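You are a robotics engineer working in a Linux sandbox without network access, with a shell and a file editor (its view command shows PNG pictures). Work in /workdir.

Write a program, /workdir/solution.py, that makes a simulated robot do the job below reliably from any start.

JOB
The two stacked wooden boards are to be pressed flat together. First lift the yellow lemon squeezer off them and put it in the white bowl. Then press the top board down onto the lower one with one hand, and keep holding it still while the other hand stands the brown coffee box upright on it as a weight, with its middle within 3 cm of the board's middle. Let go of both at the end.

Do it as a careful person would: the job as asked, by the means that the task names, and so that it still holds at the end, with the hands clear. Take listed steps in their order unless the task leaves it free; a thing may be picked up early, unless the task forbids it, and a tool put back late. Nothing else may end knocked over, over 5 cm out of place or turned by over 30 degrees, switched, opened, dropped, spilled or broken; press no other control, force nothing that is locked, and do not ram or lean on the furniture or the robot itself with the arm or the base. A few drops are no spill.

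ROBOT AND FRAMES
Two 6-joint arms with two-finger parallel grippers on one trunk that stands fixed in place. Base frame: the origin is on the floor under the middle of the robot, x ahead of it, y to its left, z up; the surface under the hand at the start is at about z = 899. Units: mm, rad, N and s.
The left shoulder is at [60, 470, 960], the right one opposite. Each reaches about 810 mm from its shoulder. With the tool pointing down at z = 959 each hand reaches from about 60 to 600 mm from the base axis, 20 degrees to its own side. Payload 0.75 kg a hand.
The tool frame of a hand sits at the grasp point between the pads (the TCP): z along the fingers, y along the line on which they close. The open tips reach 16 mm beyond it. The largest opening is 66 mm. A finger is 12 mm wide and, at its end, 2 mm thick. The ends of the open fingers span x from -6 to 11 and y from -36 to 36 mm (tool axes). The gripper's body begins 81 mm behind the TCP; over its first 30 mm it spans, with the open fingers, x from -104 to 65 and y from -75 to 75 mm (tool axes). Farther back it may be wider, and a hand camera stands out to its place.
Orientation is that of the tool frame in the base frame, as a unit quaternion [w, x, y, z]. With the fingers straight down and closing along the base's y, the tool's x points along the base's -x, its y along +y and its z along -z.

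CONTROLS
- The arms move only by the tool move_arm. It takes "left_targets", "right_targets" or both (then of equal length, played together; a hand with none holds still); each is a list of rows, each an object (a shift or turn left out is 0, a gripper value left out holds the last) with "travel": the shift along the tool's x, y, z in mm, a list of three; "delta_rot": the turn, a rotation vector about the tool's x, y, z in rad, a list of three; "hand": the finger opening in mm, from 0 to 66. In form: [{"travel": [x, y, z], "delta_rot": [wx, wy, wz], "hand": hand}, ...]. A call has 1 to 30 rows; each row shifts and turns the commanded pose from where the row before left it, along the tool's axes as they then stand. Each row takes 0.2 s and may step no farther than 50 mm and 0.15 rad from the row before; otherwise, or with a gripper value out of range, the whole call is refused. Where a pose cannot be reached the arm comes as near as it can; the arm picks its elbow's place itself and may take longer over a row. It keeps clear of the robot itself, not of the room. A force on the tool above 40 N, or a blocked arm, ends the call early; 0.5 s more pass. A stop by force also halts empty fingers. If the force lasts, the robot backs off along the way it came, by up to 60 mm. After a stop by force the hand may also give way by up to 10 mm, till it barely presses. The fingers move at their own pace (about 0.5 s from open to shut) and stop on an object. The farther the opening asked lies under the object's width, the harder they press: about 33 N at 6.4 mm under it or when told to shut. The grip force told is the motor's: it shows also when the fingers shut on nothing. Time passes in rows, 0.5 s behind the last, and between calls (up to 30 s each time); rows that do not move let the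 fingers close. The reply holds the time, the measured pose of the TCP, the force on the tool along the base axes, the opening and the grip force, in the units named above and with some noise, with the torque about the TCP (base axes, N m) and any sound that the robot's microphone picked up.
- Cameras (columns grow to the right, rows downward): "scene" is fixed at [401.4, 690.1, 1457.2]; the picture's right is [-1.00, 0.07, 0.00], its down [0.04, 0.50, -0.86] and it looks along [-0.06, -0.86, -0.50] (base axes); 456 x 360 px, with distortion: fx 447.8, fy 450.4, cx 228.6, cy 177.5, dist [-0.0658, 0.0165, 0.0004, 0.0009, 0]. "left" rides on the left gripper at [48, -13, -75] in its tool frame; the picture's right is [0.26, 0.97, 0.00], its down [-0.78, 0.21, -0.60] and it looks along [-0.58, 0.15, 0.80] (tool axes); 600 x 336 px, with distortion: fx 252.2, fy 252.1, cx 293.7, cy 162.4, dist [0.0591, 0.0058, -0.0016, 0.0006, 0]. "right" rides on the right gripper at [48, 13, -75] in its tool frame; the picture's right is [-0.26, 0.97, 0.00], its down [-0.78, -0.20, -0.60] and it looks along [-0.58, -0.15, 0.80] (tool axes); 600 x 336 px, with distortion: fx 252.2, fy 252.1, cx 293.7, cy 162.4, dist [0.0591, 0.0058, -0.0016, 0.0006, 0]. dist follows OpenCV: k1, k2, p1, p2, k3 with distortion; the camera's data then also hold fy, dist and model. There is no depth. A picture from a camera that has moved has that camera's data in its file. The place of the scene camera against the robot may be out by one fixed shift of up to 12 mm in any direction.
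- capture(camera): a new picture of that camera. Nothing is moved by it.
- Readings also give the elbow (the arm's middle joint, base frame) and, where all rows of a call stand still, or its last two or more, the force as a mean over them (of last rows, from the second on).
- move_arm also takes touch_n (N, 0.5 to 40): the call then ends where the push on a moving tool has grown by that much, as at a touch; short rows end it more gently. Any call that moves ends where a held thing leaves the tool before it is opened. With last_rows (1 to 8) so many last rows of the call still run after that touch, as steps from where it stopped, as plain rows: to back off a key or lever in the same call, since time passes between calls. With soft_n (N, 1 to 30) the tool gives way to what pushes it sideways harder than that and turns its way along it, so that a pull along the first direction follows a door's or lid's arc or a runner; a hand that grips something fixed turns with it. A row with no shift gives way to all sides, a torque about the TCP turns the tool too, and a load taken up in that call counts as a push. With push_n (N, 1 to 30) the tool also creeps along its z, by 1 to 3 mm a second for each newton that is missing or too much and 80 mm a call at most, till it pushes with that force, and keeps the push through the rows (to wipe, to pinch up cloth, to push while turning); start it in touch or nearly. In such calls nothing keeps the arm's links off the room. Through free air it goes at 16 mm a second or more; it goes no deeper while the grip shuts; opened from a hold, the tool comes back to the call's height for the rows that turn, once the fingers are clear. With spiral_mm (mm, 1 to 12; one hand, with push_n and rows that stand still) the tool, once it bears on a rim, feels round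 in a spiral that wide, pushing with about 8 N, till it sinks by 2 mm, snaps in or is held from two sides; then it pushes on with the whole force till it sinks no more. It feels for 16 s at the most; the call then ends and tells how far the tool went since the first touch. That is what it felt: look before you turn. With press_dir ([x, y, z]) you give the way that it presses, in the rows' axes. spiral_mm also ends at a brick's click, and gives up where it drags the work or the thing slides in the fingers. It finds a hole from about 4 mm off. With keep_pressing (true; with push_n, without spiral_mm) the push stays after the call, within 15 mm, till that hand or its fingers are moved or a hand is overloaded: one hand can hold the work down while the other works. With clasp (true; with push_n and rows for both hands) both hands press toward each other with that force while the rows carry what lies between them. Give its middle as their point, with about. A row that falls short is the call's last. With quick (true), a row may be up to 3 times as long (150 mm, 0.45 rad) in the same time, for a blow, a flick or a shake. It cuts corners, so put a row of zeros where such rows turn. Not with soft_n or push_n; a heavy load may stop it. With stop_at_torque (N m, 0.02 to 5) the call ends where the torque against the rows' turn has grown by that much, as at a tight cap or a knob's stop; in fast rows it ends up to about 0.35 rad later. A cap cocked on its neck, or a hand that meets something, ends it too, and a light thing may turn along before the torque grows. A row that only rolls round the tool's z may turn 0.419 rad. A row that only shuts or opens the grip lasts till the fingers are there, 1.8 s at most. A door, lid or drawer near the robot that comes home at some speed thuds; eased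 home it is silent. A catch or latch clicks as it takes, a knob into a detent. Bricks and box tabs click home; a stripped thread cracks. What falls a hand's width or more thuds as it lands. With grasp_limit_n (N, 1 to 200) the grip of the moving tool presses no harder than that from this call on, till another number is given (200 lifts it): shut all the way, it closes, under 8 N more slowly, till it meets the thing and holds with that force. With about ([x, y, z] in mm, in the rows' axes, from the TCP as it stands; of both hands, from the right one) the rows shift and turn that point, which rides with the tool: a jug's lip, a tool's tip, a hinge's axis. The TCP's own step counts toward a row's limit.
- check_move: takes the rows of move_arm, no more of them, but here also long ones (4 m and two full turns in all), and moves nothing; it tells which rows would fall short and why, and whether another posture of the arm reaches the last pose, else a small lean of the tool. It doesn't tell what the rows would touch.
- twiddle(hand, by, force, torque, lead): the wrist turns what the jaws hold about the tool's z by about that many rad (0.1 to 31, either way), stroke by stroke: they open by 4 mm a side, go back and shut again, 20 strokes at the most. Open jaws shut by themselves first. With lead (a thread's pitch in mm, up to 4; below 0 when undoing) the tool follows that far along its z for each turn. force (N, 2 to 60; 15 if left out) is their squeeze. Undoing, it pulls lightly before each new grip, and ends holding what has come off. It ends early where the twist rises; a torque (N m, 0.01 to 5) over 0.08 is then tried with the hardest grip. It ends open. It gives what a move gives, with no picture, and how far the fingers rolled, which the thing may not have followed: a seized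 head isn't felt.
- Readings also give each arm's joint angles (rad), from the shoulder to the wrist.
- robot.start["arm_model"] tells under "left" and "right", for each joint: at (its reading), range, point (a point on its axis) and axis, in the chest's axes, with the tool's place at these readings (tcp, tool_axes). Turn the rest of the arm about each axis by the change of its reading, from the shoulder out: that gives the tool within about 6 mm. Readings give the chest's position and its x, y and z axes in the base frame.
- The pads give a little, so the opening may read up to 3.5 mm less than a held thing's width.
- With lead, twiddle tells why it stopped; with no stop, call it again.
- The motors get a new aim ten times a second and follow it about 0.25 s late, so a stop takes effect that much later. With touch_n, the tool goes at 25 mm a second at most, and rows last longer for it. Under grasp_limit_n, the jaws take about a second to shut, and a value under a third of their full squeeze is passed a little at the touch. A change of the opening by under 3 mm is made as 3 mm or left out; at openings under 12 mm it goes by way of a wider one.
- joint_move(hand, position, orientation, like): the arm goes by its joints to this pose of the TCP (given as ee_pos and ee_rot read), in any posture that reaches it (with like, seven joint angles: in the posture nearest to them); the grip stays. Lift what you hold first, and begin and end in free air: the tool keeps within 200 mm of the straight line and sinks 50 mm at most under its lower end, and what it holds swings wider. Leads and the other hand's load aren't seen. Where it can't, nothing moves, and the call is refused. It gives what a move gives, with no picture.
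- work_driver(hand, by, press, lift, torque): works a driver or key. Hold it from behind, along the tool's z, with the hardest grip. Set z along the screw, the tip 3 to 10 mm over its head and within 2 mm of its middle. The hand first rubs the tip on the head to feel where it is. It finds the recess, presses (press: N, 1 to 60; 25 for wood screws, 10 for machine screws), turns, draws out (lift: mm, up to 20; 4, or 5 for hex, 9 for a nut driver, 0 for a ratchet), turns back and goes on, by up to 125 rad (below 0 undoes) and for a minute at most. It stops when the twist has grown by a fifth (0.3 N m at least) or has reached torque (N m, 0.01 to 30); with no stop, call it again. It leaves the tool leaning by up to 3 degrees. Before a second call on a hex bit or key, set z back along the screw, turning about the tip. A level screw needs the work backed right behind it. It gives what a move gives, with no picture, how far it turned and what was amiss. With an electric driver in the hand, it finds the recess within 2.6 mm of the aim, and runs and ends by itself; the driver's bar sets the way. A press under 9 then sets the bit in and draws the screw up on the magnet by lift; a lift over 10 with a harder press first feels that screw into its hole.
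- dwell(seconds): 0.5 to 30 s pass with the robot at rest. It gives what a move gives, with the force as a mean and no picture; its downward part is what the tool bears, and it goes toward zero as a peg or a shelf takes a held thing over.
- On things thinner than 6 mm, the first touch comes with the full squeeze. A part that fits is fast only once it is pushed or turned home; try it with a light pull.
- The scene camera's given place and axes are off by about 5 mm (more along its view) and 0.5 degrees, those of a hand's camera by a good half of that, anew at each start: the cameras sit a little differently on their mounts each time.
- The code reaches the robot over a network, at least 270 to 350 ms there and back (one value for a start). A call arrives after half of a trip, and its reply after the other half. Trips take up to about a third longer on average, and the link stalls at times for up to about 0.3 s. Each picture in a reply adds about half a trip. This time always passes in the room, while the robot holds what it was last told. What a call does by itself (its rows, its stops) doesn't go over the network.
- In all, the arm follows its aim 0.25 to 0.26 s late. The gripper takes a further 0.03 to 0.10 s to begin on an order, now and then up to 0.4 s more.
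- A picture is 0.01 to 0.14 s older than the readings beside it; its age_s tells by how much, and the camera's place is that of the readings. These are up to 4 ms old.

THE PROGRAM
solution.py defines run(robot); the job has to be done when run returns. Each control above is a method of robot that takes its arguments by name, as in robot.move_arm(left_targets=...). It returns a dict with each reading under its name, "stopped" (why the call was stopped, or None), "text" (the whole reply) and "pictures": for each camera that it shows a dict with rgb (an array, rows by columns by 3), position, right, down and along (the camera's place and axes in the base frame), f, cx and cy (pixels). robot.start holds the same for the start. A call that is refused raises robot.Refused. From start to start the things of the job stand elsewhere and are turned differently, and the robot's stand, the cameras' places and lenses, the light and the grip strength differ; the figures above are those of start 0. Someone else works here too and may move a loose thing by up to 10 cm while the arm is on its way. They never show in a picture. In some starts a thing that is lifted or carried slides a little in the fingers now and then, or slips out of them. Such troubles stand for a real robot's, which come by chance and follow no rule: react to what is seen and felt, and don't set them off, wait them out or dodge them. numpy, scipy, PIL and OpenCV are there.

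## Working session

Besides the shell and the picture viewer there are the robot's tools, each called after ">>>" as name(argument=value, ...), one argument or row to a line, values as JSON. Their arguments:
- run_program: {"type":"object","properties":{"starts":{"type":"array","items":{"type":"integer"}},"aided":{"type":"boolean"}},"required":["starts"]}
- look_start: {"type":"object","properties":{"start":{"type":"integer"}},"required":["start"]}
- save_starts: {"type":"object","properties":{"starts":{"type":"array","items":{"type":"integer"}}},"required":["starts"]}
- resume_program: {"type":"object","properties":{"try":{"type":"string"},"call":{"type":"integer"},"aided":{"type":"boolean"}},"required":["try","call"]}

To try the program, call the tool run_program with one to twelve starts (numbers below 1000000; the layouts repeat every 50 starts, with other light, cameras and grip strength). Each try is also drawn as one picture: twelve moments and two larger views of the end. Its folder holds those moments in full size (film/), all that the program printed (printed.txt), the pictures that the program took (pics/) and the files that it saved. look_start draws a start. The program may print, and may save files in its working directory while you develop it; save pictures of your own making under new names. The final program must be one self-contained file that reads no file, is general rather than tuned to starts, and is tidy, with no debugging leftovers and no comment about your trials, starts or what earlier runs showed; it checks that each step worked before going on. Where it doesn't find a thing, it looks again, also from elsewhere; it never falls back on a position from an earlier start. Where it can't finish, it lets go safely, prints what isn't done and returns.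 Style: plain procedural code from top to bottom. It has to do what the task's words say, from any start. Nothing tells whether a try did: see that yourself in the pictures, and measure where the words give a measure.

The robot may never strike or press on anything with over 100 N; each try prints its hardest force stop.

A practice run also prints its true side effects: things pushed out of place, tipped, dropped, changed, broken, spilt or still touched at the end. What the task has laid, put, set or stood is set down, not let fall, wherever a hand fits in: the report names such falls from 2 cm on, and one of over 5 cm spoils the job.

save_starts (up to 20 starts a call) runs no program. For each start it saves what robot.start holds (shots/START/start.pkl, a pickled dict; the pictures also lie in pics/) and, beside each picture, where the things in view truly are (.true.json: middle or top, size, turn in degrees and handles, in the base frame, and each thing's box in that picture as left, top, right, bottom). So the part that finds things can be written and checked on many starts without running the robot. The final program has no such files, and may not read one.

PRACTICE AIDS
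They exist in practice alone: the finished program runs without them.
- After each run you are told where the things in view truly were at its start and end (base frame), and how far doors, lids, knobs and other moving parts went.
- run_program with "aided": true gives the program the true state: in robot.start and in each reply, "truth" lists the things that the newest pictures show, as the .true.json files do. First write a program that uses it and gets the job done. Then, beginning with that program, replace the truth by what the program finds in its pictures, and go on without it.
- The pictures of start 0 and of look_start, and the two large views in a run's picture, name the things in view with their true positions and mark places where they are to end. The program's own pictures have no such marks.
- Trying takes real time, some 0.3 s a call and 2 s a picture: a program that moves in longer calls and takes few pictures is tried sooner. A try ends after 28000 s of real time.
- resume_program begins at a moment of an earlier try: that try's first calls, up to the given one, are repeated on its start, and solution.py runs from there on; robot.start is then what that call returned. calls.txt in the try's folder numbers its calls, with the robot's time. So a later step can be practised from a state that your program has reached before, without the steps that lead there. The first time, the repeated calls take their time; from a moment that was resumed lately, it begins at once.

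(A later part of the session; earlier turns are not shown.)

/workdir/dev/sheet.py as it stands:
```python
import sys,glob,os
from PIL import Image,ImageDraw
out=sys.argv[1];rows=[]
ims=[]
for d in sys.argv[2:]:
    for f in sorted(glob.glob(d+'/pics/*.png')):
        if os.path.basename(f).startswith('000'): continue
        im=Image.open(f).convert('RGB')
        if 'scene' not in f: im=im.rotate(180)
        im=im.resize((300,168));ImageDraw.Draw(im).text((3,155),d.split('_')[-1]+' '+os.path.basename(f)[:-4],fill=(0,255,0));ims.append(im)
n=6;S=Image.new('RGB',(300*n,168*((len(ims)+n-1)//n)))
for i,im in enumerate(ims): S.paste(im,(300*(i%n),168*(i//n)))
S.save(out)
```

View /tmp/sheet.png

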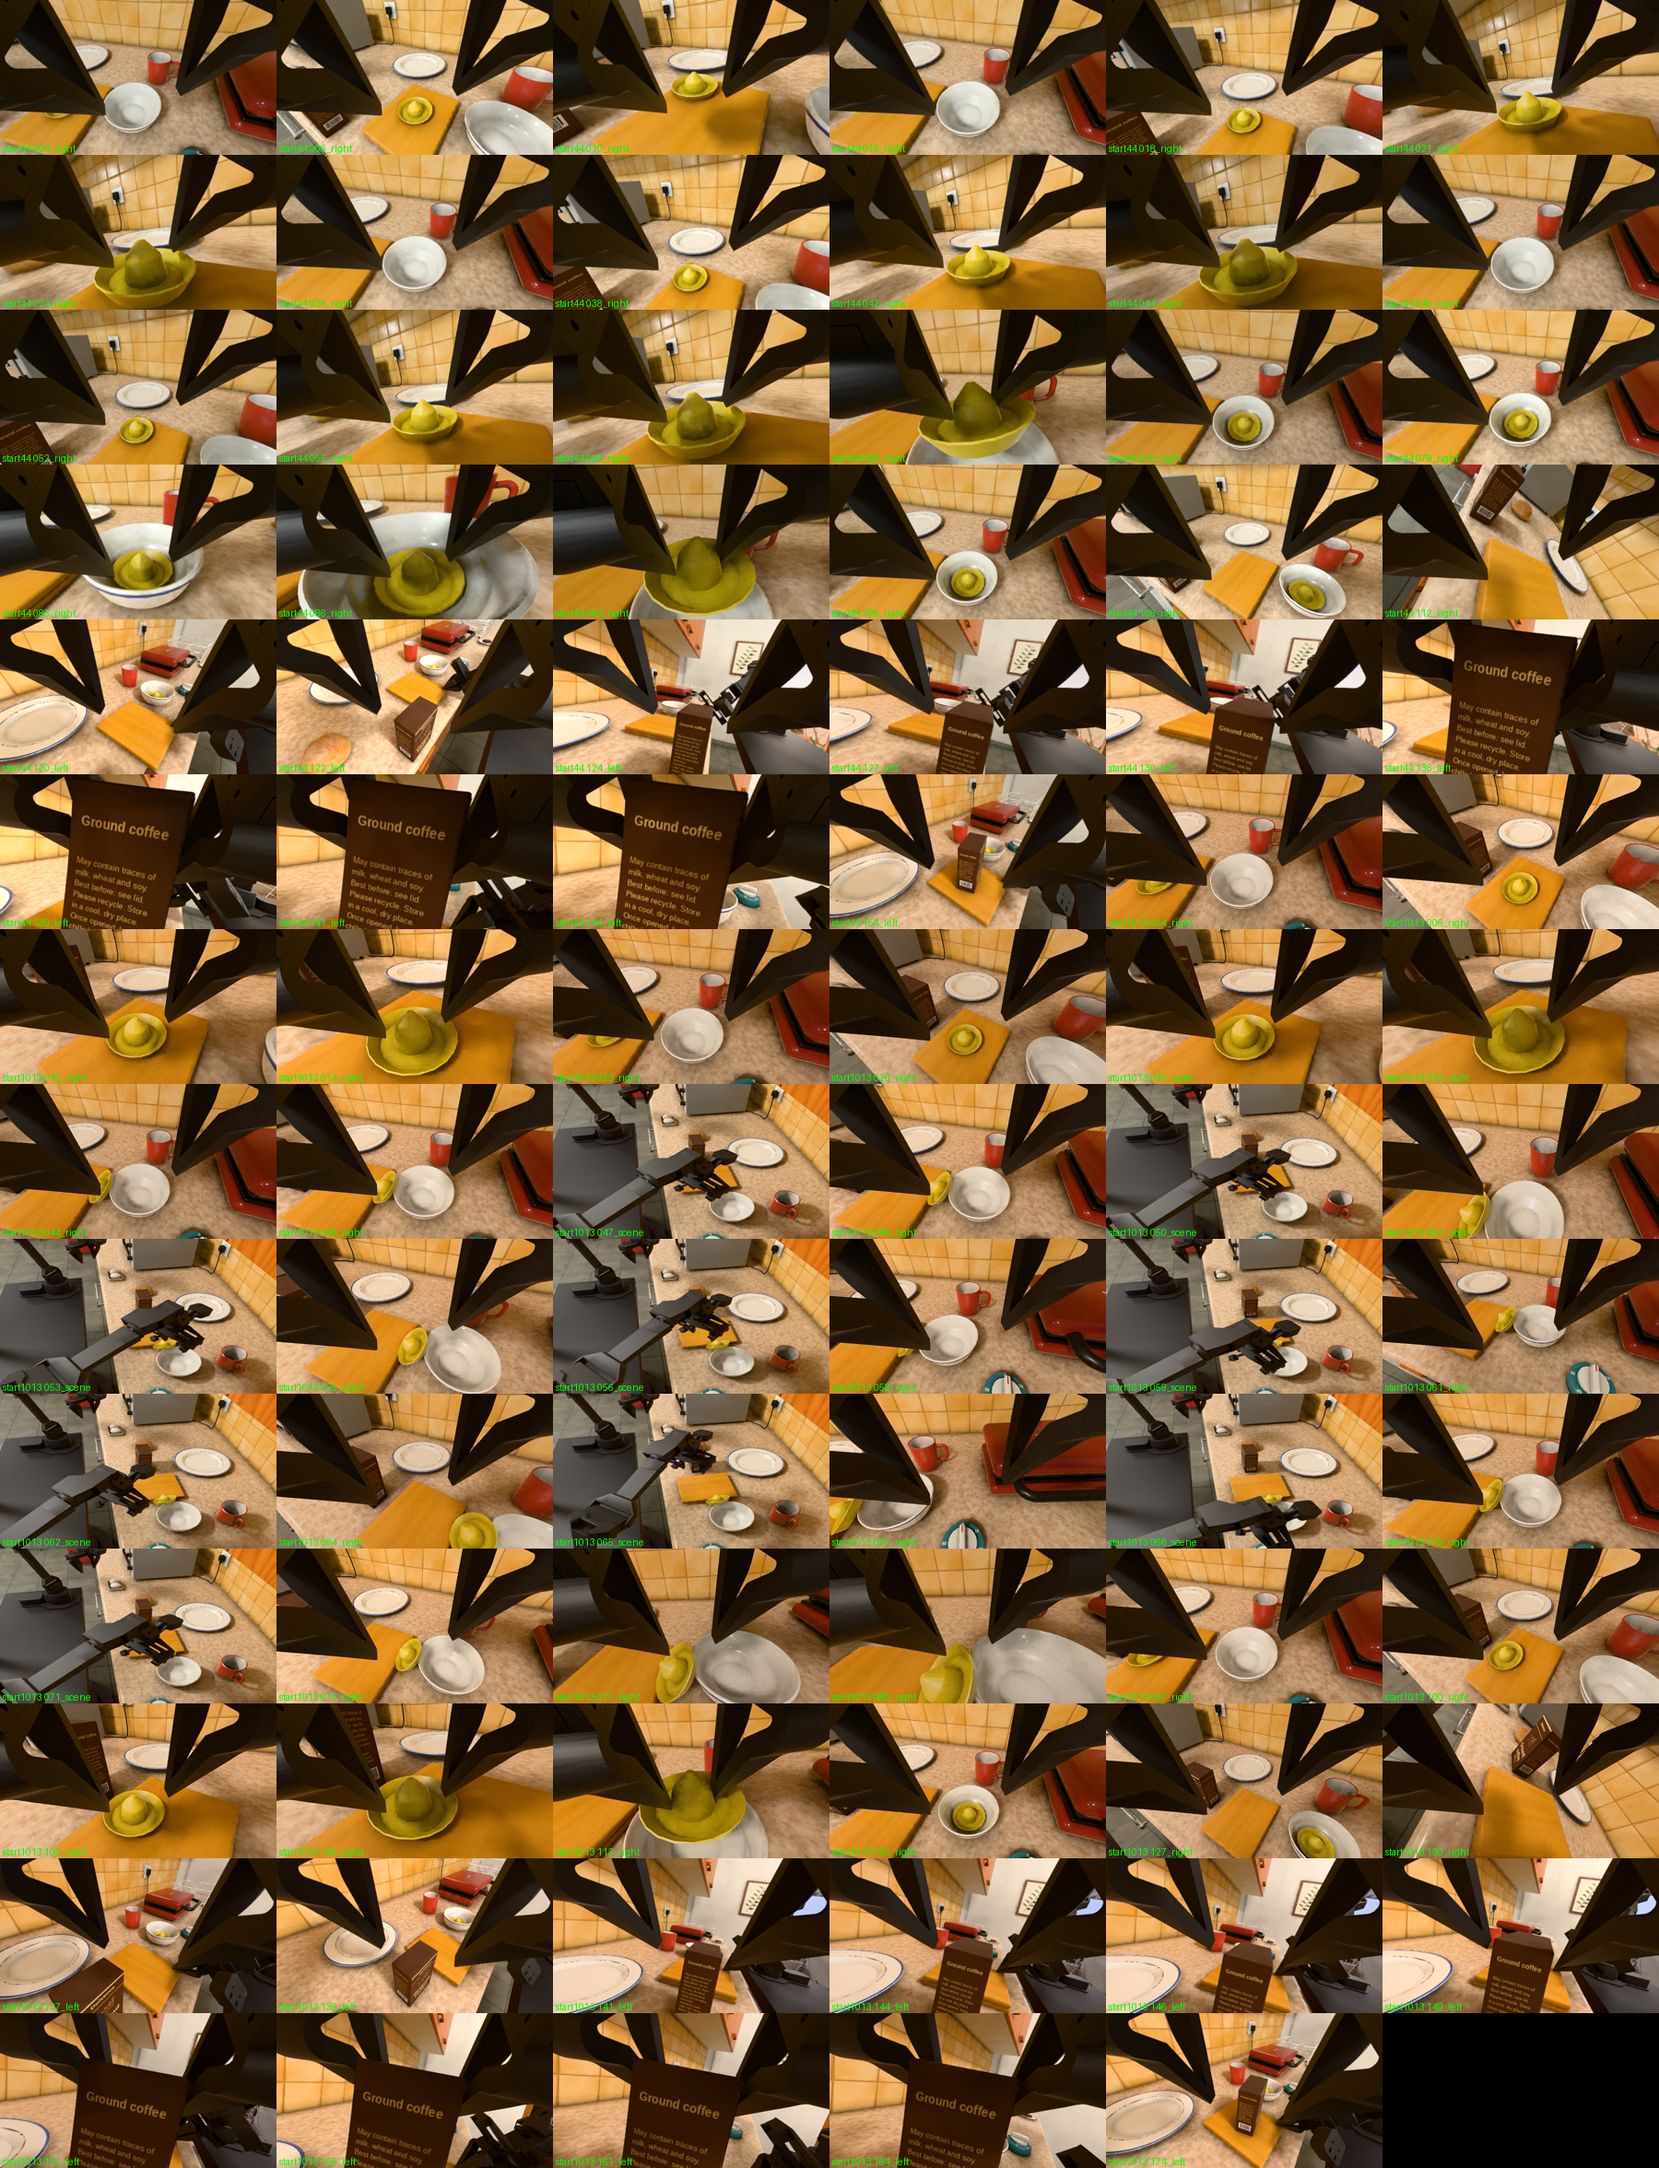

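View /workdir/runs/042_start1013/film.png

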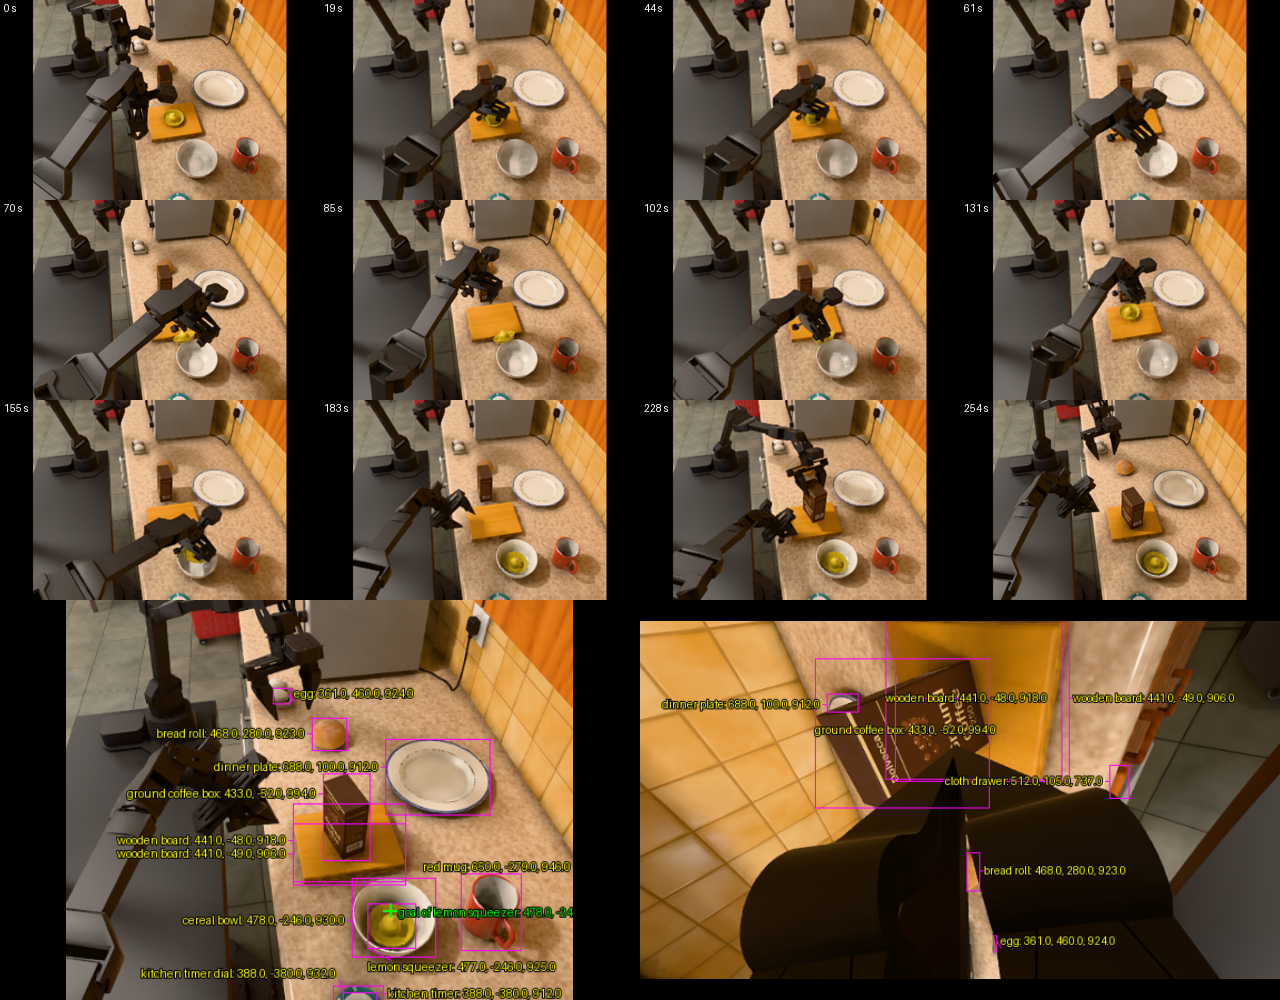

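```bash
cd /workdir && python dev/sheet.py /tmp/sheet.png runs/042_start1022 runs/042_start1040 runs/042_start48 runs/042_start49 && python - <<'EOF'
from PIL import Image,ImageDraw
import glob
ss=[44,45,46,47,48,49,1003,1013,1022,1027,1032,1040]
S=Image.new('RGB',(456*4,360*3))
for i,s in enumerate(ss):
    im=Image.open(sorted(glob.glob('runs/042_start%d/film/*.png'%s))[-1]).convert('RGB').resize((456,360));ImageDraw.Draw(im).text((4,4),str(s),fill=(0,255,0));S.paste(im,(456*(i%4),360*(i//4)))
S.save('/tmp/ends.png')
EOF
```

```text
(no output)
```

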